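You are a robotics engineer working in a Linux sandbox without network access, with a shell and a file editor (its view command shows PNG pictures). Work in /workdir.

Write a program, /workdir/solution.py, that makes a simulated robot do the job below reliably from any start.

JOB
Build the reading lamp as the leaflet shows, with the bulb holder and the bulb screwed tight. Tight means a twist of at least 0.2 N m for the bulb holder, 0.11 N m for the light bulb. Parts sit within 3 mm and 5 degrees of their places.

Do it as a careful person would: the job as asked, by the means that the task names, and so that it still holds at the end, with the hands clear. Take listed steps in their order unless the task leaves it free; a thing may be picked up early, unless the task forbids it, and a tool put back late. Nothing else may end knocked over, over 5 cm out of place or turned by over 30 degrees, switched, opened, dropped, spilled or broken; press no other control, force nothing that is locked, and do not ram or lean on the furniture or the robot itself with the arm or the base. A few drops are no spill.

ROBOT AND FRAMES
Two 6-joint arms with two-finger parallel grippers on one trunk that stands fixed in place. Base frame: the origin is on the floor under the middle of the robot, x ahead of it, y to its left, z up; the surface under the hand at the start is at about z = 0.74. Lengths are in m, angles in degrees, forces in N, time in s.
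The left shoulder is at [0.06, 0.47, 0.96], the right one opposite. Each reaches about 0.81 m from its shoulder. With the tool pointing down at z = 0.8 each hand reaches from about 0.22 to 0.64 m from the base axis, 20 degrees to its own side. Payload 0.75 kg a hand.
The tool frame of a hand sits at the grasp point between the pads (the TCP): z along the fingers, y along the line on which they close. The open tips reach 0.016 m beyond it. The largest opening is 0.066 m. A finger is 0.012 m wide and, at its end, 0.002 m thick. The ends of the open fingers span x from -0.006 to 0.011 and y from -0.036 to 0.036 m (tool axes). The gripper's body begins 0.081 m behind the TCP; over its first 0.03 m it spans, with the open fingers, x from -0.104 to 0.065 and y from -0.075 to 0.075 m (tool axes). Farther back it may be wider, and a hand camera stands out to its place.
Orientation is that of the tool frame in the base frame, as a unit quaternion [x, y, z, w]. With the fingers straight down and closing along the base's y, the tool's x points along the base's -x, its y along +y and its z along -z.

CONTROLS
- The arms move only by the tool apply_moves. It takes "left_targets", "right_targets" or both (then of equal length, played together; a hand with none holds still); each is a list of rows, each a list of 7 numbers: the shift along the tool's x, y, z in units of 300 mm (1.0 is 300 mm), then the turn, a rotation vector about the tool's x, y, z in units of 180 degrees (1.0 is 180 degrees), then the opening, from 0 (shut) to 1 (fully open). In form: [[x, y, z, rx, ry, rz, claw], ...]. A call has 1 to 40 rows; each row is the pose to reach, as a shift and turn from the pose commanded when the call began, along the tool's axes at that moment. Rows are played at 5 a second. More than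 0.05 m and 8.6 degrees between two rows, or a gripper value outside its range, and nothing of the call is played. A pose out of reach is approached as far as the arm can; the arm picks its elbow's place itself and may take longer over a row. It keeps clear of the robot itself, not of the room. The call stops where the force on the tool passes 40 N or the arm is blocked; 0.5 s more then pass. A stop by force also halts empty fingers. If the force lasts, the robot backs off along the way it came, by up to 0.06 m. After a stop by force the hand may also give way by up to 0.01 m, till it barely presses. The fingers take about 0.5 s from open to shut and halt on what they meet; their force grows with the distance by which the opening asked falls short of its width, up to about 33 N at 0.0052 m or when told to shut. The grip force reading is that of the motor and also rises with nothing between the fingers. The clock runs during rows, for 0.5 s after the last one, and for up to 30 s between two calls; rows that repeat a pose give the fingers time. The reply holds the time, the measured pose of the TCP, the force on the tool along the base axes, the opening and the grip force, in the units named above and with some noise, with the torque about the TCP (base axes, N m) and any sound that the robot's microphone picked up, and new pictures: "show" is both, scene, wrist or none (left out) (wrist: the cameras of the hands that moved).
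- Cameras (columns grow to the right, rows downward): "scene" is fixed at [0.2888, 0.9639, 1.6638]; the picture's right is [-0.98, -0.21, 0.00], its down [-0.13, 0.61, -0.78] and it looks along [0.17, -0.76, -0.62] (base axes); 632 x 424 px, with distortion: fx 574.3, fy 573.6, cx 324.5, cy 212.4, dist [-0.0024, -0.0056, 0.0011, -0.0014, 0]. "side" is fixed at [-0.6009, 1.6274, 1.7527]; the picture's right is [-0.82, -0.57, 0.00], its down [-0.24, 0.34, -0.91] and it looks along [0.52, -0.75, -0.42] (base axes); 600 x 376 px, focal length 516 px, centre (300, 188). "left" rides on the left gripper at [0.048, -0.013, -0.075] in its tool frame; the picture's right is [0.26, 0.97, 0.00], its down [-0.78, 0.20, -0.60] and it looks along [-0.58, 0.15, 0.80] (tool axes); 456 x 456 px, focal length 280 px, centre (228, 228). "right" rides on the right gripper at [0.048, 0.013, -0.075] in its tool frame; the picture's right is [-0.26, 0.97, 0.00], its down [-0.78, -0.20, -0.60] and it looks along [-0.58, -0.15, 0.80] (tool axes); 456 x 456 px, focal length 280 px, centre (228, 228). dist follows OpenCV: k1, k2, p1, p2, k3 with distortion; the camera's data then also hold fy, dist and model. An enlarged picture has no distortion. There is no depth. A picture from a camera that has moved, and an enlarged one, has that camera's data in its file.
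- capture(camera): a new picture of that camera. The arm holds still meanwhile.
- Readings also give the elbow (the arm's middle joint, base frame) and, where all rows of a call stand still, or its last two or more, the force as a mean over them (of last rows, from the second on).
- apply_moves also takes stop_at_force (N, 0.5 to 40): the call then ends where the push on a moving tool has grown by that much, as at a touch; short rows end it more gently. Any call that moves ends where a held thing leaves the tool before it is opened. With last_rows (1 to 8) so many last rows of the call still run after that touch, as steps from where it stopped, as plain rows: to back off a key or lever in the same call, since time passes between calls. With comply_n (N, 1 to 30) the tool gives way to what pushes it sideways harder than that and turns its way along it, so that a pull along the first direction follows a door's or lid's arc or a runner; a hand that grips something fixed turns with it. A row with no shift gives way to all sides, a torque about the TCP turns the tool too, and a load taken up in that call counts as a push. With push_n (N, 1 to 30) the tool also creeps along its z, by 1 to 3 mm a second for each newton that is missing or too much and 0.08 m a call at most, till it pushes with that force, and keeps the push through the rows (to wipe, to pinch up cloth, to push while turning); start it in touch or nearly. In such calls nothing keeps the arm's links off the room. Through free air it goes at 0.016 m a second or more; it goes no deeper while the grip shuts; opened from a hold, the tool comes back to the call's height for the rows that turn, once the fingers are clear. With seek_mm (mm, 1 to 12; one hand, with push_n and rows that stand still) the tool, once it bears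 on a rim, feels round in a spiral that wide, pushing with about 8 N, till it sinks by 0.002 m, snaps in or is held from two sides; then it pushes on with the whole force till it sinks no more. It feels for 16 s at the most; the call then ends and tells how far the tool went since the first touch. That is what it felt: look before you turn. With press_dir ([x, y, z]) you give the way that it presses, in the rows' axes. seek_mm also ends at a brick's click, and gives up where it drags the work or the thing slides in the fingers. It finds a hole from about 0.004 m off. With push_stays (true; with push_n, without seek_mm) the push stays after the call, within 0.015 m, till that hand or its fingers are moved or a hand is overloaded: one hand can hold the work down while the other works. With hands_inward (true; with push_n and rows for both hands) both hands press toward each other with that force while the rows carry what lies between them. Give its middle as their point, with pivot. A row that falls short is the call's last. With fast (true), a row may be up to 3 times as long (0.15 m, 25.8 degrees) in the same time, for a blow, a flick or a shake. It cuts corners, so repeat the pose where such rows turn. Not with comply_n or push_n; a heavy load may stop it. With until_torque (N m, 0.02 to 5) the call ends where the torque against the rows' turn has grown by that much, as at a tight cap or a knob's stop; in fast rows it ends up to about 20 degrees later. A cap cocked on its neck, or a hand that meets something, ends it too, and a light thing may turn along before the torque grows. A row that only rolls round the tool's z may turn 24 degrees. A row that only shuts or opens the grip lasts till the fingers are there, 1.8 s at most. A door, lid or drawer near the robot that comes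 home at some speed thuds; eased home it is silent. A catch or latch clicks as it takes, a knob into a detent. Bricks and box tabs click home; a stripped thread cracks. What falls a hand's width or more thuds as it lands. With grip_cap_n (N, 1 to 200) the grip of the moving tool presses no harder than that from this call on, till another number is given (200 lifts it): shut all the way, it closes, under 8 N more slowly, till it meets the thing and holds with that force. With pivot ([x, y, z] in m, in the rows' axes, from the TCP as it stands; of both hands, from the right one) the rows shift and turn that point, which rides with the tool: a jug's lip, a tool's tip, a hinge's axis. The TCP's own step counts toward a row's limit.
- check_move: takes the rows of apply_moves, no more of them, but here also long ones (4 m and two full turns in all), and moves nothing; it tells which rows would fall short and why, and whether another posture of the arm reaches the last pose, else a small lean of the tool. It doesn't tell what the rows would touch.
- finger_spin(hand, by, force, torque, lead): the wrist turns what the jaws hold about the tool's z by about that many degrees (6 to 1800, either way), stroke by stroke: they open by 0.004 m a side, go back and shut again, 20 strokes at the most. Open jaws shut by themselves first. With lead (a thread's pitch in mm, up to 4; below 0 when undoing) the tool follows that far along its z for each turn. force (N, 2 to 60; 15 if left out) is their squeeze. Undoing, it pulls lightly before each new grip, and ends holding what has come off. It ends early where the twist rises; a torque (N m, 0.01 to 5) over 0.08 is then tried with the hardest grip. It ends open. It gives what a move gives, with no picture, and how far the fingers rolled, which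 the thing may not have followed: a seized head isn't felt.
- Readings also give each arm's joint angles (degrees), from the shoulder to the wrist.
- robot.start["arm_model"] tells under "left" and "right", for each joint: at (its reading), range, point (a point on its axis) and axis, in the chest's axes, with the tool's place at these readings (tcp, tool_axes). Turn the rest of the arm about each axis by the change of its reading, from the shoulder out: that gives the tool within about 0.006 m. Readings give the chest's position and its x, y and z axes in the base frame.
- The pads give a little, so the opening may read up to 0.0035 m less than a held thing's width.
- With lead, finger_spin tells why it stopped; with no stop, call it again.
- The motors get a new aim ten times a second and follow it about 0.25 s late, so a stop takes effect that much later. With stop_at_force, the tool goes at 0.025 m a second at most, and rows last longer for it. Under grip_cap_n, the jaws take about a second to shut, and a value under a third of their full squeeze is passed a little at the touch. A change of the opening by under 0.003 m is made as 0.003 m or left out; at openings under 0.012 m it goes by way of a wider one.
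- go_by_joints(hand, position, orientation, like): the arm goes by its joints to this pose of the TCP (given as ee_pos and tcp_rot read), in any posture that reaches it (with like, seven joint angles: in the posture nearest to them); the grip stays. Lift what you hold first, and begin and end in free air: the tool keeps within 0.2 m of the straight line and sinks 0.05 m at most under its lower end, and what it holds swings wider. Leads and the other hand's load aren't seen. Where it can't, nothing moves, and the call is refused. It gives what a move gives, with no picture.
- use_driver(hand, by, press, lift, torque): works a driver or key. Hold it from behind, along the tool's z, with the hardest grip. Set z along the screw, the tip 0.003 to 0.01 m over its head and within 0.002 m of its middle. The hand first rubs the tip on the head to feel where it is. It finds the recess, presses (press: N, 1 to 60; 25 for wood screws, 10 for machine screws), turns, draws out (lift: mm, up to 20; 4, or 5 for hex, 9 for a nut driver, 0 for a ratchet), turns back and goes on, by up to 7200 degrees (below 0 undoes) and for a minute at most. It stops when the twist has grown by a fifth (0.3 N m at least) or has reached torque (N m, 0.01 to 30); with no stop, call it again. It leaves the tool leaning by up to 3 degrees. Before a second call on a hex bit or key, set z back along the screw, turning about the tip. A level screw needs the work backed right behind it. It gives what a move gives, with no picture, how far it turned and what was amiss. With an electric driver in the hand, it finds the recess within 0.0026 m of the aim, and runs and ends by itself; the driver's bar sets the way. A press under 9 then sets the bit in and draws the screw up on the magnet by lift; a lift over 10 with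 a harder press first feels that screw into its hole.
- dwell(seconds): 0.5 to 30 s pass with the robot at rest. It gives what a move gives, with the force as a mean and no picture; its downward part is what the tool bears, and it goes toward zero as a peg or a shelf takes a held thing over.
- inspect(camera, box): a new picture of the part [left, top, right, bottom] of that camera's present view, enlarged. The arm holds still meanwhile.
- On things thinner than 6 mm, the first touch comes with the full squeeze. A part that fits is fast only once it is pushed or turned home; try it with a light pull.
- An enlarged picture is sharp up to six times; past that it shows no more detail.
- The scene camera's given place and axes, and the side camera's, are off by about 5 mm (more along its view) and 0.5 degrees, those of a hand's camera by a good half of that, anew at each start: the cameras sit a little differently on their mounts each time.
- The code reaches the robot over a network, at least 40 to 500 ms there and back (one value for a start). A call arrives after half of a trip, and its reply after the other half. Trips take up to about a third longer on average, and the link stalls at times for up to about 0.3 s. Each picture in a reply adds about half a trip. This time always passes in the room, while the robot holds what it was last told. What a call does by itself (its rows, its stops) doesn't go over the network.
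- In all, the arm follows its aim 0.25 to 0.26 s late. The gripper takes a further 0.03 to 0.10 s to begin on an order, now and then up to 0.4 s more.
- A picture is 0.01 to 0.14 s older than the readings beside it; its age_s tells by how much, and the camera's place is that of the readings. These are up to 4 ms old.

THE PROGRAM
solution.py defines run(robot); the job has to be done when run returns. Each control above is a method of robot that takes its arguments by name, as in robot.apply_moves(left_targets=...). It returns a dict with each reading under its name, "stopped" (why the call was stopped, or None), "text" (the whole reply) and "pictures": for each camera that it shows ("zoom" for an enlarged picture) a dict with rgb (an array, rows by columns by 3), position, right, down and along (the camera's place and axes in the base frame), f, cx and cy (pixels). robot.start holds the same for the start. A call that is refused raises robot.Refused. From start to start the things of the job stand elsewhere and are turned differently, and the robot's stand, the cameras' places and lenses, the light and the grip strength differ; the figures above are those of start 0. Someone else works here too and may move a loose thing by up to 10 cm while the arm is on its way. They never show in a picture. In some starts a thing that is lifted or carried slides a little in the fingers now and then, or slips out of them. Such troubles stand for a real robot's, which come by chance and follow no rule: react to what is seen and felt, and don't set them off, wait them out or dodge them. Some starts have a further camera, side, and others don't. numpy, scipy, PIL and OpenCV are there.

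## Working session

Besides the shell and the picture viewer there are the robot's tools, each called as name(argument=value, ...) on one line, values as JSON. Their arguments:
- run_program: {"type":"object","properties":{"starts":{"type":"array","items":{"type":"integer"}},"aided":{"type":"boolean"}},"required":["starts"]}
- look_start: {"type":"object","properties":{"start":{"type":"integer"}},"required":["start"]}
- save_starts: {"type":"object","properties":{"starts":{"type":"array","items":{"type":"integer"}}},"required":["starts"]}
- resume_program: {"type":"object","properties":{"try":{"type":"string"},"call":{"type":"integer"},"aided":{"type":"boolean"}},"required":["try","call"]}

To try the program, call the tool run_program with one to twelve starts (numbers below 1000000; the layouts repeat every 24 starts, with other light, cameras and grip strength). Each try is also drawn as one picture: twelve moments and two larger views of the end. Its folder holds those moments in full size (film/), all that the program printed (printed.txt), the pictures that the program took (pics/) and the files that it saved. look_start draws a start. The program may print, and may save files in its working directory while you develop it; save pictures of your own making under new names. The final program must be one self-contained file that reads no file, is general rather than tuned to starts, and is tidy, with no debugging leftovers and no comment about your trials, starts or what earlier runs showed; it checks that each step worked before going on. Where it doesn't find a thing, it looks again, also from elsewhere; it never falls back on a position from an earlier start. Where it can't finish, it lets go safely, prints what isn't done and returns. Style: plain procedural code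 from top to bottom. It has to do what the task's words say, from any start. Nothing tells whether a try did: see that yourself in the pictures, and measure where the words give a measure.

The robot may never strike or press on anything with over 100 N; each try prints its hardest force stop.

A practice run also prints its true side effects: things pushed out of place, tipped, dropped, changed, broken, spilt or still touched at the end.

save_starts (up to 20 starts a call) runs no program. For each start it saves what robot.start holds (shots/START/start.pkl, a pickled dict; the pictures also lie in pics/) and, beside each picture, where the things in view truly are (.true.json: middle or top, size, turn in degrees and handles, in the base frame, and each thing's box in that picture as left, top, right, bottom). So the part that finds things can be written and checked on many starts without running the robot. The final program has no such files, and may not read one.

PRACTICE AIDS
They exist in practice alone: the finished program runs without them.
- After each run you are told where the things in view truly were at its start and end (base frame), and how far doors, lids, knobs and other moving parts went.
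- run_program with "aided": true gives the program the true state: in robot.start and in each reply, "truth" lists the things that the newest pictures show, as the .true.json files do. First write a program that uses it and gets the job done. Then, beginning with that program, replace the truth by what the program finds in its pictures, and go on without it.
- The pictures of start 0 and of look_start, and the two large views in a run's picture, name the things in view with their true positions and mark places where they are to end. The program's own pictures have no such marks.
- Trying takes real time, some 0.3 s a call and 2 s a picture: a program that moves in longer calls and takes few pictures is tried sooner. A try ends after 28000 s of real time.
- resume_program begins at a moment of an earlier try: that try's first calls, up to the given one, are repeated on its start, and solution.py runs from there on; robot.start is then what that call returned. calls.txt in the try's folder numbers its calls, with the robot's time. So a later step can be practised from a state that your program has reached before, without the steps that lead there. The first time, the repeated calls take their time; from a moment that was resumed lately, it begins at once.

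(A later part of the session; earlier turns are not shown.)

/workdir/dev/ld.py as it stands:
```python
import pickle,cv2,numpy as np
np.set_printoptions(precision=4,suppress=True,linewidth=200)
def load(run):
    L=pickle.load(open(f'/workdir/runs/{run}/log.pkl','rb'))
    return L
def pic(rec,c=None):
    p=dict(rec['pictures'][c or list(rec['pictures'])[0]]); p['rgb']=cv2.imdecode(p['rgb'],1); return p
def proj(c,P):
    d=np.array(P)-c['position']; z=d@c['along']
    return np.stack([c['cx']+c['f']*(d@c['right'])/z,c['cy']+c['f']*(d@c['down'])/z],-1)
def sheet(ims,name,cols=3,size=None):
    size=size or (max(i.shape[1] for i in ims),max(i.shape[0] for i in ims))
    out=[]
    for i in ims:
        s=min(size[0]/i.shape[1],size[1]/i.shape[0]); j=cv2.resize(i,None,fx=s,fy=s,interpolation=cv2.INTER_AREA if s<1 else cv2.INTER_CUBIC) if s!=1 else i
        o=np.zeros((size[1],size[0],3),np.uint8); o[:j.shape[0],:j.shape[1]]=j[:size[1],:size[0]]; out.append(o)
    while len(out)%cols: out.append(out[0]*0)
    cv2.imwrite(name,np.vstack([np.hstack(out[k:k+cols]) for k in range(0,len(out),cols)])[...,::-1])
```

```bash
cd /workdir; cat src/00_head.py src/30_vision.py; cat src/60_handling.py
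```

```text
"""Build the reading lamp of the leaflet.

The arms first calibrate themselves by looking at the parts from several postures. The right hand then
slides the foot to where both hands reach it from above. Part by part, a hand finds the part, picks it
up, measures how it lies in the fingers, and sets it on the lamp; holder and bulb are screwed tight.
"""
import math
from collections import Counter

import cv2
import numpy as np
from scipy.linalg import block_diag
from scipy.spatial import ConvexHull
from scipy.spatial.transform import Rotation

MM = 0.001
UP = np.array([0.0, 0.0, 1.0])
TABLE = 0.74
TRAY = TABLE + 6 * MM
HANDS = ("left", "right")
FULL_OPEN = 0.066
ERRORS = 15  # of an arm: joint offsets (6), the camera's shift and turn (6), the gripper's shift (3)
KINDS = {"left": ["collar", "ball", "ring", "drum", "ring", "cone"], "right": ["dish", "holder", "bulb", "sleeve", "shade"]}

# The leaflet's order, and the height of each part's underside above the table (mm).
STEPS = [("collar", 30), ("ball", 42.1), ("ring", 78.3), ("drum", 88.4), ("ring", 112.6), ("cone", 122.8), ("dish", 151),
         ("holder", 155), ("bulb", 175.5), ("sleeve", 155), ("shade", 223)]

# Half sections (radius, height in mm) of the round parts, anticlockwise from the underside.
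BORE = 5.5
SECTION = {
    "rod": [(0, 30), (5, 30), (5, 155), (4, 156), (4, 166), (3, 167), (0, 167)],
    "collar": [(BORE, 0), (26, 0), (26, 8), (21, 10), (14, 11.5), (BORE, 12)],
    "ball": [(BORE, 0)] + [(22 * math.cos(a), 18 + 22 * math.sin(a)) for a in np.linspace(-0.958, 0.958, 9)] + [(BORE, 36)],
    "ring": [(BORE, 0), (16, 0), (17, 1), (17, 9), (16, 10), (BORE, 10)],
    "drum": [(BORE, 0), (20.5, 0), (22, 1.5), (22, 22.5), (20.5, 24), (BORE, 24)],
    "cone": [(BORE, 0), (21, 0), (21, 11), (12, 28), (BORE, 28)],
    "dish": [(BORE, 0), (28, 0), (29.5, 1.5), (29.5, 14), (27, 14), (27, 4), (BORE, 4)],
    "holder": [(0, 0), (12.6, 0), (13, 33), (12, 34), (8.3, 34), (7.3, 33), (7.3, 14), (0, 14)],
    "bulb": [(0, 0), (6.8, 0), (6.8, 14), (9, 14), (12.2, 25), (15.4, 34), (16, 41), (15, 48), (11, 55), (5.4, 58.8), (0, 59)],
    "sleeve": [(22, 0), (25, 0), (25, 96), (22, 96)],
    "shade": [(0, 0), (66, 0), (64.5, 2.5), (62.4, 7), (60.4, 10.5), (54.4, 15.8), (49.1, 20.5), (41.9, 24), (33, 27.3), (22, 29.3),
              (5, 31), (5, 39), (10, 40.7), (10, 54), (7, 57), (0, 57)],
    "slab": [(0, 0), (60, 0), (60, 30), (0, 30)],  # square, not round
}

# The tilt at which a part leans on a tray's rim, and those at which parts lie when they have fallen over (degrees).
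LEANING = 20
FALLEN = {"ball": (50, 70, 90), "drum": (90,), "cone": (90, 118), "holder": (90,), "bulb": (78, 102), "sleeve": (90,)}

# A finger in the tool's axes (x, y behind the pad's tip, z in mm): its corners, and the edges that its camera sees.
FINGER = [(-1.3, 0, 16.4), (8.4, 0, 16.4), (-1.3, 1.9, 16.4), (8.4, 1.9, 16.4),
          (-26.4, 6.9, -53.6), (22.4, 6.9, -53.6), (-26.4, 33, -53.6), (22.4, 33, -53.6)]
FINGER_EDGES = [(0, 4, 0.03, 0.5), (0, 1, 0.15, 0.85), (3, 7, 0.03, 0.3)]  # corners, and the stretch between them

# Materials, and their colours as ranges of log(red/green), log(green/blue) and log(green), less those of the table.
MATERIAL = {"collar": "brass", "ring": "brass", "dish": "brass", "ball": "cherry", "cone": "cherry", "drum": "pale",
            "rod": "steel", "slab": "pale", "sleeve": "pale", "bulb": "pale", "holder": "black", "shade": "green"}
COLOUR = {"brass": [[(-0.1, 0.35), (0.35, 1.6), (-1.8, 1)], [(-0.2, 0.2), (-0.2, 1), (0.58, 2)]],
          "cherry": [[(0.2, 0.7), (-0.1, 0.5), (-2.6, -0.6)]], "pale": [[(-0.05, 0.06), (-0.1, 0.1), (-1.2, 0.5)]],
          "steel": [[(-0.15, 0.02), (-0.25, 0.02), (-1.6, 0.5)]], "black": [[(-0.2, 0.05), (-0.3, 0.05), (-4, -1.4)]],
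          "green": [[(-1, -0.3), (-0.05, 0.45), (-2.2, -0.3)]]}

# The work area, and the pillar and the wall beside it, each by its least and greatest x and y.
WORK_AREA = np.array([[0.17, -0.66], [0.8, 0.5]])
WALLS = np.array([[[0.62, 0.45], [2, 2]], [[-2, -2], [2, -0.72]]])

state = {}


# ---------------------------------------------------------------- outlines in pictures

def make_view(hand, picture, reading):
    """A hand camera's picture together with the joint angles and the opening at which it was taken."""
    arm = state[hand]
    R = camera_axes(picture) @ arm["camera_axes"].T
    guess = np.radians(reading[hand + "_joint angles"])[arm["real"]]
    view = {"hand": hand, "q": solve_joints(hand, picture["position"] - R @ arm["camera_at"], R, guess),
            "opening": reading[hand + "_gripper_width"], "f": picture["f"],
            "centre": np.array([picture["cx"], picture["cy"]]) - 0.5,
            "image": cv2.GaussianBlur(np.asarray(picture["rgb"], np.float32), (0, 0), 0.8)}
    return placed_view(view)


def placed_view(view):
    view["eye"], view["axes"] = true_camera(view["hand"], view["q"])
    view["tool"] = true_tool(view["hand"], view["q"])
    view["fingers"] = [ConvexHull(finger_corners(side, view["opening"], 1.2 * MM)).equations for side in (1, -1)]
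    return view


def project(view, points):
    local = (points - view["eye"]) @ view["axes"]
    return view["centre"] + view["f"] * local[..., :2] / np.maximum(local[..., 2:], 1e-3)


def sample(image, pixels):
    flat = pixels.reshape(-1, pixels.shape[-2], 2).astype(np.float32)
    values = cv2.remap(image, flat[..., 0], flat[..., 1], cv2.INTER_LINEAR, borderMode=cv2.BORDER_REPLICATE)
    return values.reshape(pixels.shape[:-1] + image.shape[2:])


def in_frame(view, pixels, margin=3):
    rows, columns = view["image"].shape[:2]
    return (pixels > margin).all(-1) & (pixels < [columns - 1 - margin, rows - 1 - margin]).all(-1)


def thing(kind, p, R=None):
    """A part with the middle of its underside at p."""
    return {"kind": kind, "p": np.array(p, float), "R": np.eye(3) if R is None else R}


def without(parts, part):
    return [other for other in parts if other is not part]


def section(kind):
    return np.array(SECTION[kind], float) * MM


def radius(kind):
    return section(kind)[:, 0].max()


def height(kind):
    return section(kind)[:, 1].max()


def round_outline(kind, eye, spacing):
    """Points and tangents (in the part's axes) of the silhouette and the sharp rims seen from the eye."""
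    corners = section(kind)
    sides = np.roll(corners, -1, 0) - corners
    normals = np.c_[sides[:, 1], -sides[:, 0]] / np.linalg.norm(sides, axis=1)[:, None]
    away, toward = math.hypot(eye[0], eye[1]) + 1e-9, math.atan2(eye[1], eye[0])
    points, tangents = [], []
    for i, (r, z) in enumerate(corners):
        before, after = normals[i - 1], normals[i]
        if r > 0:
            angle = np.linspace(0, 2 * np.pi, max(16, int(2 * np.pi * r / spacing)), endpoint=False)
            faces = [n[0] * (away * np.cos(angle) - r) + n[1] * (eye[2] - z) > 0 for n in (before, after)]
            convex = before[0] * after[1] - before[1] * after[0] > 0
            seen = ((faces[0] != faces[1]) & convex) | (faces[0] & faces[1] & (before @ after < 0.72))
            c, s = np.cos(angle[seen] + toward), np.sin(angle[seen] + toward)
            points.append(np.c_[r * c, r * s, np.full(len(c), z)])
            tangents.append(np.c_[-s, c, 0 * c])
        grazing = (r * after[0] - after[1] * (eye[2] - z)) / (after[0] * away) if after[0] > 0.05 else 2
        if abs(grazing) < 1:
            count = int(np.linalg.norm(sides[i]) / spacing + 0.7)
            line = corners[i] + (np.arange(count)[:, None] + 0.5) / max(count, 1) * sides[i]
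            for angle in (toward + math.acos(grazing), toward - math.acos(grazing)):
                c, s = math.cos(angle), math.sin(angle)
                points.append(np.c_[line[:, 0] * c, line[:, 0] * s, line[:, 1]])
                tangents.append(np.tile(unit([sides[i][0] * c, sides[i][0] * s, sides[i][1]]), (count, 1)))
    return np.vstack(points), np.vstack(tangents)


def slab_outline(eye, spacing):
    half, top = radius("slab"), height("slab")
    steps = np.arange(-half + spacing, half - spacing / 2, spacing)[:, None]
    points, tangents = [], []
    for out in np.array([[1, 0, 0], [0, 1, 0], [-1, 0, 0], [0, -1, 0]], float):
        along = np.cross(UP, out)
        for z in (top, 0) if eye @ out > half else (top,):
            points.append(out * half + UP * z + steps * along)
            tangents.append(np.tile(along, (len(steps), 1)))
    return np.vstack(points), np.vstack(tangents)


def hidden_by_part(part, points, eye):
    """Which of the points the part hides from the eye."""
    kind = part["kind"]
    if kind not in state["solids"]:
        solid = np.zeros((900, 460), np.uint8)
        cv2.fillPoly(solid, [np.round(section(kind) / MM * 5 * 16).astype(np.int32) + [0, 16 * 5]], 1, shift=4)
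        state["solids"][kind] = cv2.erode(solid, np.ones((3, 3), np.uint8)) > 0
    start = (points - part["p"]) @ part["R"]
    ray = (eye - points) @ part["R"]
    ray /= np.linalg.norm(ray, axis=1)[:, None]
    wide = section(kind)[:, 0].max()
    flat = np.maximum((ray[:, :2] ** 2).sum(1), 1e-6)
    nearest = -(start[:, :2] * ray[:, :2]).sum(1) / flat
    half = wide / np.sqrt(flat)
    near, far = np.maximum(nearest - half, 0.8 * MM), np.clip(nearest + half, 0.8 * MM, 0.4)
    close = np.linalg.norm(start[:, :2] + nearest[:, None] * ray[:, :2], axis=1) < wide
    steps = near[close, None] + np.maximum(far - near, 0)[close, None] * np.linspace(0, 1, 60)
    local = start[close, None] + steps[..., None] * ray[close, None]
    row = np.clip(local[..., 2] / MM * 5 + 5.5, 0, 899).astype(int)
    column = np.clip(np.hypot(local[..., 0], local[..., 1]) / MM * 5 + 0.5, 0, 459).astype(int)
    close[close] = state["solids"][kind][row, column].any(1)
    return close


def finger_corners(side, width, grow=0.0):
    corners = np.array(FINGER, float) * MM
    corners += grow * np.sign(corners - corners[:4].mean(0) + [0, 0, 1 * MM])
    return (corners + [0, width / 2, 0]) * [1, side, 1]


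def hidden_by_fingers(view, points):
    hidden = np.zeros(len(points), bool)
    p, R = view["tool"]
    eye, local = (view["eye"] - p) @ R, (points - p) @ R
    for planes in view["fingers"]:
        a = planes[:, :3] @ eye + planes[:, 3]
        b = local @ planes[:, :3].T + planes[:, 3]
        cross = a / np.where(np.abs(a - b) < 1e-12, 1e-12, a - b)
        hidden |= np.where(b < a, cross, 0).max(1) < np.where(b > a, cross, 1).min(1)
    return hidden


def outline(parts, view, others=(), spacing=None):
    """The visible outline of the parts: points in the base frame, their pixels and the normals there."""
    points, tangents = [], []
    for part in parts:
        eye = (view["eye"] - part["p"]) @ part["R"]
        gap = spacing or max(0.6 * MM, radius(part["kind"]) / 25, 2 * np.linalg.norm(eye) / view["f"])
        local, along = slab_outline(eye, gap) if part["kind"] == "slab" else round_outline(part["kind"], eye, gap)
        points.append(part["p"] + local @ part["R"].T)
        tangents.append(along @ part["R"].T)
    points, tangents = np.vstack(points), np.vstack(tangents)
    for part in list(parts) + list(others):
        keep = ~hidden_by_part(part, points, view["eye"])
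        points, tangents = points[keep], tangents[keep]
    pixels = project(view, points)
    along = project(view, points + 1e-4 * tangents) - pixels
    normals = along[:, ::-1] * [1, -1] / (np.linalg.norm(along, axis=1)[:, None] + 1e-12)
    visible = in_frame(view, pixels) & ~hidden_by_fingers(view, points)
    return points, pixels, normals, visible


def find_edges(view, pixels, normals, reach):
    """For each outline point, how far along its normal the best edge lies, and how clear it is (0 to 1)."""
    step = max(0.5, reach / 16)
    offsets = np.arange(-round(reach / step) - 2, round(reach / step) + 3) * step
    line = pixels[:, None] + offsets[None, :, None] * normals[:, None]
    across = normals[:, None, ::-1] * [1, -1]
    colours = sum(sample(view["image"], line + k * across) for k in (-1.2, 0, 1.2)) / 3
    slope = (colours[:, 2:] - colours[:, :-2]) / (2 * step) / (colours.mean(1, keepdims=True) + 25)
    strength = np.linalg.norm(slope, axis=2)
    middle, offsets = strength[:, 1:-1], offsets[2:-2]
    peak = (middle >= strength[:, :-2]) & (middle > strength[:, 2:])
    clear = middle ** 2 / (middle ** 2 + 0.04 ** 2)
    best = (peak * clear * middle ** 0.25 * np.exp(-(offsets / reach) ** 2)).argmax(1)
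    rows = np.arange(len(pixels))
    a, b, c = (strength[rows, best + k] for k in (0, 1, 2))
    fine = np.clip((a - c) / np.minimum(2 * (a - 2 * b + c), -1e-9), -0.5, 0.5)
    return offsets[best] + fine * step, clear[rows, best] * peak[rows, best]


def moved(part, pivot, shift, rotvec):
    R = turned(rotvec)
    return thing(part["kind"], pivot + shift + R @ (part["p"] - pivot), R @ part["R"])


def middle_of(part):
    return part["p"] + part["R"][:, 2] * (section(part["kind"])[0, 1] + height(part["kind"])) / 2


def fit_outline(parts, views, spread, reaches, others=()):
    """Shift and turn the parts as one body till their outline lies on the edges in the views.

    spread: how far the body may be off (3 shifts, 3 turns); reaches: how far edges are sought (m), pass
    by pass. Gives the moved parts and the share of the outline that found an edge.
    """
    pivot, total, share = middle_of(parts[0]), np.zeros(6), 0.0
    for reach in reaches:
        J, miss, clear, scale = [], [], [], []
        for view in views:
            points, pixels, normals, visible = outline(parts, view, others)
            if visible.sum() < 8:
                continue
            points, pixels, normals = points[visible], pixels[visible], normals[visible]
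            per_m = view["f"] / np.median((points - view["eye"]) @ view["axes"][:, 2])
            span = max(reach * per_m, 1.5)
            offset, weight = find_edges(view, pixels, normals, span)
            pull = np.stack([((project(view, points + 1e-5 * e) - pixels) * normals).sum(1) for e in np.eye(3)], 1) / 1e-5
            J.append(np.c_[pull, np.cross(points - pivot, pull)])
            miss.append(offset)
            clear.append(weight)
            scale.append(np.full(len(offset), max(span / 4, 0.5)))
        if not J:
            return parts, 0.0
        J, miss, clear, scale = np.vstack(J), np.concatenate(miss), np.concatenate(clear), np.concatenate(scale)
        step = np.zeros(6)
        for soft in (4, 2, 1, 1, 1):
            w = clear / (1 + ((miss - J @ step) / (soft * scale)) ** 2) ** 2 / (2 * scale) ** 2
            step = np.linalg.solve((J.T * w) @ J + np.diag(1 / np.square(spread)), (J.T * w) @ miss - total / np.square(spread))
        share = float(np.mean(clear * (np.abs(miss - J @ step) < 1.6 * scale)))
        parts = [moved(part, pivot, step[:3], step[3:]) for part in parts]
        pivot, total = pivot + step[:3], total + step
    return parts, share


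# ---------------------------------------------------------------- picking up

# The grip on each part: its height on the part, the tool's x and z there (mm), and the tool's tilts, best first.
GRIP = {"collar": (8, 3.5, 12, (35, 28, 40, 20, 8)), "ball": (18, 3, 9, (30, 38, 22, 8)), "ring": (8, 3.5, 12, (25, 32, 15, 38, 5)),
        "drum": (13, 3, 10, (30, 38, 22, 8)), "cone": (8.5, 3.5, 12, (25, 32, 15, 38, 5)), "dish": (9, 3.5, 12, (25, 32, 15, 38, 5)),
        "holder": (22, 0.7, 12, (0,)), "bulb": (41, 0.7, 9, (0,)), "sleeve": (62, 3, 12, (0,)), "shade": (46, 3, 11, (22, 28, 15, 34))}


# Bare places on the table beside the foot's way, where a hand sets a part upright, and the push with which a hand bears down (N).
RIGHTING_PLACE = {"left": np.array([0.49, 0.02, TABLE]), "right": np.array([0.5, -0.14, TABLE])}
PUSH = 12


def grip_width(kind):
    return 0.02 if kind == "shade" else 2 * radius(kind)


def grip_point(part):
    return part["p"] + part["R"][:, 2] * GRIP[part["kind"]][0] * MM


def grip_place(part, R):
    _, x, z, _ = GRIP[part["kind"]]
    return grip_point(part) - R @ [x * MM, 0, z * MM]


def reaches_lamp(hand, tilt):
    return posture(hand, on_axis(0.22), attitude(bearing(hand, on_axis(0)), tilt)) is not None


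def within_reach(hand, places, R):
    """Whether the tool reaches all these places with the wrist bent downward."""
    return all(q is not None and q[4] > 0.06 for q in (posture(hand, p, R) for p in places))


def grip_attitudes(hand, part):
    """The tool's attitudes in which the part may be taken, the best first."""
    axis = part["R"][:, 2]
    if lying(part):
        azimuth = math.degrees(math.atan2(axis[1], axis[0]))
        return [turned(axis * math.radians(side)) @ attitude(azimuth + swing, tilt)
                for swing in (0, 10, -10) for side in (0, 15, -15) for tilt in (-25, -12, 0, 15, 30)]
    tilts = [tilt for tilt in GRIP[part["kind"]][3] if reaches_lamp(hand, tilt)]
    return [turned(np.cross(UP, axis)) @ attitude(bearing(hand, part["p"]) + swing, tilt) for tilt in tilts
            for swing in (0, 20, -20, 40, -40, 60, -60, 90, -90, 120, -120)]


def plan_grip(hand, part):
    """The tool's attitude and opening with which the part is best seen and reached past its neighbours; or None twice."""
    others, best = without(state["loose"], part) + lamp(), (-3 * MM, None, None)
    for spare in (0.01,) if lying(part) else (0.022, 0.012):
        width = min(grip_width(part["kind"]) + spare, FULL_OPEN)
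        for R in grip_attitudes(hand, part):
            way = [grip_place(part, R) - R[:, 2] * back for back in (0, 0.03, 0.06, 0.09)]
            room = min(clearance(p, R, width, others) for p in way)
            hidden = any(hidden_by_part(other, grip_point(part)[None], way[1] + R @ state[hand]["camera_at"])[0] for other in others)
            if room > best[0] and not hidden and within_reach(hand, way[::3], R):
                best = room, R, width
                if room > 6 * MM:
                    return R, width
    return best[1:]


def refit_loose(part, views):
    """See in the last of these close views that a loose part is still there, and correct its place by all of them."""
    others = without(state["loose"], part)
    quality, found = fit_loose(part, views[-1:], 12 * MM, others)
    note("refit", part["kind"], quality, found["p"], found["p"] - part["p"], found["R"][:, 2])
    if quality < 0.38:
        raise Trouble(f"the {part['kind']} is no longer where it was seen")
    if len(views) > 1 and np.linalg.norm((found["p"] - part["p"])[:2]) < 5 * MM:
        found = fit_loose(part, views, 12 * MM, others)[1]
    part.update(found)


def held_part(hand):
    """The part in the hand, where it is now."""
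    p, R = tool(hand)
    held = state[hand]["held"]
    return thing(held["kind"], p + R @ held["p"], R @ held["R"])


def hold(hand, part):
    p, R = tool(hand)
    state[hand]["held"] = thing(part["kind"], R.T @ (part["p"] - p), R.T @ part["R"])


def holding(hand):
    return abs(opening(hand) + 1.5 * MM - grip_width(state[hand]["held"]["kind"])) < 4.5 * MM


def check_hold(hand):
    if not holding(hand):
        raise Trouble(f"the {state[hand]['held']['kind']} is not in the fingers")


def lean_of(hand):
    """The tool's tilt at which the held part is upright (degrees)."""
    x, _, z = state[hand]["held"]["R"][:, 2]
    return math.degrees(math.atan2(-x, -z))


def askew(hand):
    tilts = GRIP[state[hand]["held"]["kind"]][3]
    return not (-16 < lean_of(hand) < min(max(tilts) + 16, 45) and reaches_lamp(hand, lean_of(hand)))


def refit_held(hand, view):
    """Measure how the part lies in the fingers; where it is not clearly as before, see whether it has slid or swung."""
    check_hold(hand)
    before, R = held_part(hand), tool(hand)[1]
    spread, reaches = [3 * MM] * 3 + [0.06] * 3, np.array([5, 3, 2, 1.2, 0.8, 0.5, 0.4]) * MM
    slid = [(x, z, 0) for x in (0, -5, 5) for z in (0, -5, 5)] + [(x, z, 0) for z in range(10, 40, 4) for x in (0, 0.5 * z)]
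    swung = [(0, z, swing * way) for swing in np.arange(0.15, 3, 0.15) for way in (-1, 1) for z in (0, 5)[:1 + (swing < 0.5)]]
    (found,), share = fit_outline([before], [view], spread, reaches[3:])
    for x, z, swing in slid + swung:
        if share > 0.85:
            break
        guess = moved(before, grip_point(before), R @ [x * MM, 0, z * MM], R[:, 1] * swing)
        (fitted,), fit = fit_outline([guess], [view], spread, reaches)
        if fit > share + 0.05:
            found, share = fitted, fit
    note("held", found["kind"], share, found["p"] - before["p"], "tilt", np.degrees(found["R"][:2, 2]), opening(hand))
    if share < 0.3:
        raise Trouble(f"the {found['kind']} is not seen in the fingers")
    hold(hand, found)


def lift_and_look(hand):
    check_hold(hand)
    glide(hand, tool(hand)[0] + UP * 0.03)
    refit_held(hand, look_closely(hand, around(held_part(hand), 0.008)))


def pick(hand, part):
    """Take a loose part up, measuring its place on the way down and again in the fingers."""
    R, width = plan_grip(hand, part)
    if R is None:
        raise Trouble(f"the {part['kind']} cannot be reached")
    stands_out = around(part, 0)[:, 2].max() - grip_point(part)[2]
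    jump(hand, grip_place(part, R) - R[:, 2] * 0.09 + UP * 0.03, R)
    views = [look_closely(hand, around(part, 0.02))]
    refit_loose(part, views)
    glide(hand, grip_place(part, R) - R[:, 2] * max(0.035, stands_out + 0.02), R)
    views.append(look_closely(hand, around(part, 0.012)))
    refit_loose(part, views)
    set_opening(hand, width)
    settle(hand, grip_place(part, R) - R[:, 2] * (stands_out + 0.01), R, 1.2 * MM, 3 * MM)
    settle(hand, grip_place(part, R), R, 0.7 * MM, MM)
    set_opening(hand, 0)
    hold(hand, part)
    state[hand]["taken_at"] = part, R
    state["loose"] = without(state["loose"], part)
    lift_and_look(hand)


def let_go(hand):
    """Open the fingers and draw them back."""
    state[hand]["held"] = None
    set_opening(hand, FULL_OPEN)
    p, R = tool(hand)
    glide(hand, p - R[:, 2] * 0.03)


def put_down(hand):
    """Set the held part back as it lay, or, if the arm cannot turn it so, with the hand as it took it."""
    (part, as_taken), held = state[hand]["taken_at"], state[hand]["held"]
    for R in (turned(np.cross(as_taken @ held["R"][:, 2], part["R"][:, 2])) @ as_taken, as_taken):
        p = middle_of(part) - R @ middle_of(held)
        if within_reach(hand, [p, p + UP * 0.11], R):
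            break
    jump(hand, p + UP * 0.11, R)
    settle(hand, p + UP * 0.025, R, MM, 3 * MM)
    glide(hand, p, R, step=0.005)
    state["loose"].append(part)
    let_go(hand)
    rise(hand, 0.93)


def make_way(hand, part):
    """Where a part is hemmed in, take its nearest neighbour to a free place in front of the shoulder."""
    def gap(p, other):
        return np.linalg.norm((middle_of(other) - p)[:2]) - radius(other["kind"])

    neighbours = [other for other in without(loose_parts(hand), part) if upright(other) and gap(middle_of(part), other) < 0.1]
    if neighbours and plan_grip(hand, part)[0] is None:
        neighbour = min(neighbours, key=lambda other: gap(middle_of(part), other))
        places = [np.array([0.3, y * side_of(hand), TABLE]) for y in (0.28, 0.34, 0.4)]
        place = max(places, key=lambda p: min(gap(p, other) for other in obstacles()))
        pick(hand, neighbour)
        state[hand]["taken_at"] = thing(neighbour["kind"], place), attitude(bearing(hand, place), lean_of(hand))
        put_down(hand)
        raise Trouble(f"the {neighbour['kind']} stood in the way of the {part['kind']}")


def rolling_poses(hand, first_tilt):
    """The tool's poses while the held part rolls upright on the table, and the tool comes to its usual tilt."""
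    held, place = state[hand]["held"], RIGHTING_PLACE[hand]
    azimuth, (level, _, _, tilts) = bearing(hand, place), GRIP[held["kind"]]
    leans = np.radians(np.linspace(lean_of(hand) - first_tilt, 0, 30))
    r, z = section(held["kind"]).T
    heights = np.array([((level * MM - z) * math.cos(lean) + r * abs(math.sin(lean))).max() for lean in leans])
    travels = np.cumsum(heights * np.gradient(leans))
    attitudes = [attitude(azimuth, tilt) for tilt in np.linspace(first_tilt, tilts[0], len(leans))]
    return [(place + heading(azimuth) * ahead + UP * high - R @ grip_point(held), R) for ahead, high, R in zip(travels, heights, attitudes)]


def set_upright(hand):
    """Bring the lower edge of a part that lies askew in the fingers to the table, and let it stand; turn a bulb, which cannot."""
    kind = state[hand]["held"]["kind"]
    for first_tilt in sorted(range(-20, 80, 3), key=lambda tilt: abs(tilt - lean_of(hand))):
        poses = rolling_poses(hand, first_tilt)
        first, last = posture(hand, *poses[0]), posture(hand, *poses[-1])
        if first is not None and last is not None and all(clearance(p + UP * 0.01, R, opening(hand), obstacles()) > 0.008 for p, R in poses):
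            break
    else:
        raise Trouble(f"there is no room to set the {kind} upright")
    (p, R), path = poses[0], [last]
    for pose in poses[::-1] + [(p + UP * lift, R) for lift in np.arange(0.004, 0.07, 0.004)]:
        path.insert(0, np.where([0, 1, 1, 0, 1, 0], true_joints(hand, *pose, path[0]), last))
    note("upright", lean_of(hand), first_tilt, np.degrees([path[0], last]).round())
    rise(hand, 0.93)
    park(hand)
    travel(hand, path[0])
    part = thing(kind, poses[-1][0] + poses[-1][1] @ grip_point(state[hand]["held"]) - UP * GRIP[kind][0] * MM)
    if kind == "bulb" and abs(lean_of(hand) - first_tilt) < 35:
        set_opening(hand, 0, 20)
        play(hand, [holding_at(hand, q) for q in path[:-31]] + [holding_at(hand, q, PUSH) for q in path[-31:-30] * 4 + path[-31:]])
        set_opening(hand, 0)
        hold(hand, part)
        lift_and_look(hand)
    else:
        play(hand, [holding_at(hand, q) for q in path[:-31]] + [holding_at(hand, path[-31], PUSH / 3)] * 3)
        state["loose"].append(part)
        let_go(hand)
        rise(hand, 0.93)
        pick(hand, part)
```

```bash
cd /workdir; cat dev/t67.py dev/t68.py dev/t72.py dev/final.py dev/mk.sh; ls -la /tmp/held_*.pkl
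```

```text
# collect held views of all kinds -> /tmp/held_<kind>.pkl
from vz import *
import re,collections
out=collections.defaultdict(list)
for d in sorted(glob.glob('/workdir/runs/04[1-9]_*')+glob.glob('/workdir/runs/05[0-2]_*')):
    try: L={r['n']:r for r in load(d.split('/')[-1])}
    except Exception as e: continue
    seq=None; last=None
    for l in open(d+'/notes.txt'):
        x=l.split()
        if len(x)>2 and x[1] in('refit','=====','MISHAP','PRINT'): seq=None
        if len(x)>3 and x[1]=='held':
            n=int(x[0][1:]); r=L.get(n); k=x[2]
            if r is None or n-1 not in L or 'state' not in L[n-1]: continue
            s=L[n-1]['state']; h=[h for h in HANDS if s[h]['held']]
            if not h: continue
            if seq is None: seq=[]; out[k].append((d.split('/')[-1],h[0],s[h[0]],seq))
            seq.append({a:b for a,b in r.items() if a not in('state','text')})
for k,v in out.items(): pickle.dump(v,open(f'/tmp/held_{k}.pkl','wb')); print(k,len(v),sum(len(x[3]) for x in v))
from vz import *
import copy,sys
kind=sys.argv[1]
for e in sys.argv[2:]: exec(e,G)
rows=[]; N=[]
G['note']=lambda *a:N.append(a)
for run,h,arm,seq in pickle.load(open(f'/tmp/held_{kind}.pkl','rb')):
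    state['solids']={}; state[h]=copy.deepcopy(arm)
    for i,r in enumerate(seq):
        state['reading']=r; v=make_view(h,pic(r),r); b=held_part(h)
        try: refit_held(h,v)
        except Trouble as e: print(run,r['n'],e); break
        f=held_part(h); t=[t for t in r.get('truth',[]) if NAMES.get(t['name'])==kind]
        t=min(t,key=lambda t:np.linalg.norm(t['centre']-middle_of(f))) if t else None
        tilt=np.degrees(np.arccos(min(1,f['R'][2,2]))); jump=np.degrees(np.arccos(min(1,f['R'][:,2]@b['R'][:,2])))
        if t: t=dict(t,tilt=min(t['tilt'],180-t['tilt'])); tilt=min(tilt,180-tilt)
        rows.append((N[-1][2],tilt,t['tilt'] if t else np.nan,jump,i,r['tag']=='inspect'))
        if t and abs(tilt-t['tilt'])>5.5 or jump>8: print(run,r['n'],i,np.round(rows[-1][:4],2))
R=np.array(rows,float); e=np.abs(R[:,1]-R[:,2])
print(kind,len(R),'share',np.percentile(R[:,0],[0,5,50]).round(2),'tilt err',np.nanpercentile(e,[50,90,99,100]).round(1),'jump',np.percentile(R[:,3],[50,90,99,100]).round(1))
# wrong priors: does refit_held find the true pose after a slide or swing?
from vz import *
import copy,sys,time
rng=np.random.default_rng(1); N=[]
G['note']=lambda *a:N.append(a)
for kind in sys.argv[1:]:
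    D=pickle.load(open(f'/tmp/held_{kind}.pkl','rb')); res={}; T=0
    for run,h,arm,seq in D[1::7]:
        state['solids']={}; state[h]=copy.deepcopy(arm)
        for r in seq[:2]:
            state['reading']=r; v=make_view(h,pic(r),r); refit_held(h,v); true=held_part(h); R=tool(h)[1]; keep=state[h]['held']
            top=height(kind)/MM-GRIP[kind][0]
            for name,dz,sw in (('slide',rng.uniform(.3,1)*min(top+3,34),0),('small',rng.uniform(0,4),rng.uniform(-.4,.4)),('big',0,rng.choice([-1,1])*rng.uniform(.4,1.3))):
                w=moved(true,grip_point(true),true['R'][:,2]*dz*MM,R[:,1]*sw); hold(h,w); t=time.time()
                try: refit_held(h,v); f=held_part(h); ok='ok' if np.linalg.norm(middle_of(f)-middle_of(true))<1.5*MM and f['R'][:,2]@true['R'][:,2]>np.cos(.06) else 'WRONG %.2f'%N[-1][2]
                except Trouble: ok='unseen'
                T=max(T,time.time()-t); res.setdefault(name,[]).append(ok)
            state[h]['held']=keep
    print(kind,round(T,1),{k:(v.count('ok'),[x for x in v if x!='ok']) for k,v in res.items()},flush=True)
# builds the final solution.py: src without the note(...) lines, and checks for leftovers
import ast,glob,re,sys,builtins
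s=''.join(open(f).read() for f in sorted(glob.glob('/workdir/src/[0-9]*.py')))
s=''.join(l for l in s.splitlines(True) if not re.match(r'\s*note\(',l))
t=ast.parse(s)
assert 'note(' not in s
top={n.name for n in t.body if isinstance(n,ast.FunctionDef)}|{x.id for n in t.body if isinstance(n,ast.Assign) for g in n.targets for x in ast.walk(g) if isinstance(x,ast.Name)}
top|={a.asname or a.name for n in t.body if isinstance(n,(ast.Import,ast.ImportFrom)) for a in n.names}
loads={x.id for x in ast.walk(t) if isinstance(x,ast.Name) and isinstance(x.ctx,ast.Load)}
print('unused top:',top-loads-{'run'})
for f in ast.walk(t):
    if isinstance(f,ast.FunctionDef):
        st={x.id for x in ast.walk(f) if isinstance(x,ast.Name) and isinstance(x.ctx,ast.Store)}|{a.arg for g in ast.walk(f) if isinstance(g,ast.arguments) for a in g.args+([g.vararg] if g.vararg else [])+([g.kwarg] if g.kwarg else [])}
        ld={x.id for x in ast.walk(f) if isinstance(x,ast.Name) and isinstance(x.ctx,ast.Load)}
        if st-ld-{'_'}: print('unused in',f.name,st-ld-{'_'})
        if f in t.body:
            inner={g.name for g in ast.walk(f) if isinstance(g,ast.FunctionDef)}|{h.name for h in ast.walk(f) if isinstance(h,ast.ExceptHandler)}
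            und=ld-st-top-inner-set(dir(builtins))-{'Trouble'}
            if und: print('UNDEFINED in',f.name,und)
            if st&top: print('shadows in',f.name,st&top)
print('lines',s.count('\n'),'longest',max(map(len,s.splitlines())))
open(sys.argv[1] if len(sys.argv)>1 else '/workdir/solution.py','w').write(s)
#!/bin/bash
# mk.sh exp.py [run call] : library + hooks + experiment (+ saved state for resume_program)
cd /workdir; cat src/[0-9]*.py dev/hooks.py dev/$1 > solution.py
if [ -n "$2" ]; then python3 - "$2" "$3" >> solution.py <<'P'
import sys,pickle,base64
L=pickle.load(open(f'/workdir/runs/{sys.argv[1]}/log.pkl','rb')); n=int(sys.argv[2])
s=dict([r for r in L if r['n']==n][0]['state']); s['n']=n
print('SAVED=%r'%base64.b64encode(pickle.dumps(s)))
P
fi
python3 -m py_compile solution.py
-rw-r--r-- 1 agent agent  56081756 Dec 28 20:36 /tmp/held_ball.pkl
-rw-r--r-- 1 agent agent  52857474 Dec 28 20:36 /tmp/held_bulb.pkl
-rw-r--r-- 1 agent agent  56272506 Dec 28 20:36 /tmp/held_collar.pkl
-rw-r--r-- 1 agent agent  49869590 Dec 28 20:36 /tmp/held_cone.pkl
-rw-r--r-- 1 agent agent  49725579 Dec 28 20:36 /tmp/held_dish.pkl
-rw-r--r-- 1 agent agent  51254765 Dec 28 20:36 /tmp/held_drum.pkl
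-rw-r--r-- 1 agent agent  50586097 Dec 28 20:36 /tmp/held_holder.pkl
-rw-r--r-- 1 agent agent 100643760 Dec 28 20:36 /tmp/held_ring.pkl
-rw-r--r-- 1 agent agent  32885815 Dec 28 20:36 /tmp/held_shade.pkl
-rw-r--r-- 1 agent agent  44551841 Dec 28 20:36 /tmp/held_sleeve.pkl
```

```bash
cd /workdir/dev; head -30 vz.py; export OMP_NUM_THREADS=1 OPENBLAS_NUM_THREADS=1; (for k in holder dish bulb sleeve shade; do timeout 280 python3 t68.py $k; done > /tmp/r1.txt 2>&1 &) ; for k in ball drum cone collar; do timeout 280 python3 t68.py $k; done > /tmp/r2.txt 2>&1; cat /tmp/r1.txt /tmp/r2.txt
```

```text
import sys,glob,pickle,cv2,numpy as np
from ld import load,pic,sheet
G=globals()
for f in sorted(glob.glob('/workdir/src/[0-9]*.py')): exec(compile(open(f).read(),f,'exec'),G)
NAMES={'brass collar':'collar','cherry ball':'ball','brass ring':'ring','marble drum':'drum','cherry cone':'cone','brass dish':'dish','bulb holder':'holder','light bulb':'bulb','opal sleeve':'sleeve','lamp shade':'shade','lamp foot':'rod'}
def setup(s):
    st=pickle.load(open(f'/workdir/shots/{s%24}/start.pkl','rb')) if isinstance(s,int) else s
    state['solids']={}
    for h in HANDS: state[h]=load_arm(st,h)
    return st
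def truths(T):
    out=[]
    for t in T:
        if t['name'] in NAMES:
            out.append(thing(NAMES[t['name']],t['centre'][:2]+[t['foot_top_z'][0]],turned([0,0,np.radians(t['yaw'])]) if t['name']=='lamp foot' else None))
    out+=[thing('slab',t['p'],t['R']) for t in out if t['kind']=='rod']
    return out
def draw(view,parts,others=(),scale=1,col=(255,0,255),gain=1.3,im=None):
    if im is None: im=cv2.resize(np.clip(view['image']*gain,0,255).astype(np.uint8),None,fx=scale,fy=scale,interpolation=cv2.INTER_CUBIC)
    if parts:
        P,U,N,vis=outline(parts,view,others)
        for u,v in zip(U,vis):
            if np.abs(u).max()<5000: cv2.circle(im,tuple(int(x) for x in ((u+.5)*scale-.5)*16),10 if v else 6,col if v else (0,255,255),-1,cv2.LINE_AA,4)
    return im
def note(*a): pass
Still running in the background as job /tmp/bash_jobs.1000/52e2e725c0b4 (pid 24427).
```

```bash
sleep 120; cat /tmp/r1.txt; echo; cat /tmp/r2.txt
```

```text
ball 221 share [0.6  0.73 0.83] tilt err [0.4 1.  1.8 2.9] jump [0.4 1.  5.  6.3]
cone 194 share [0.71 0.74 0.8 ] tilt err [0.6 0.8 1.1 1.2] jump [0.2 0.8 0.9 1.6]
```

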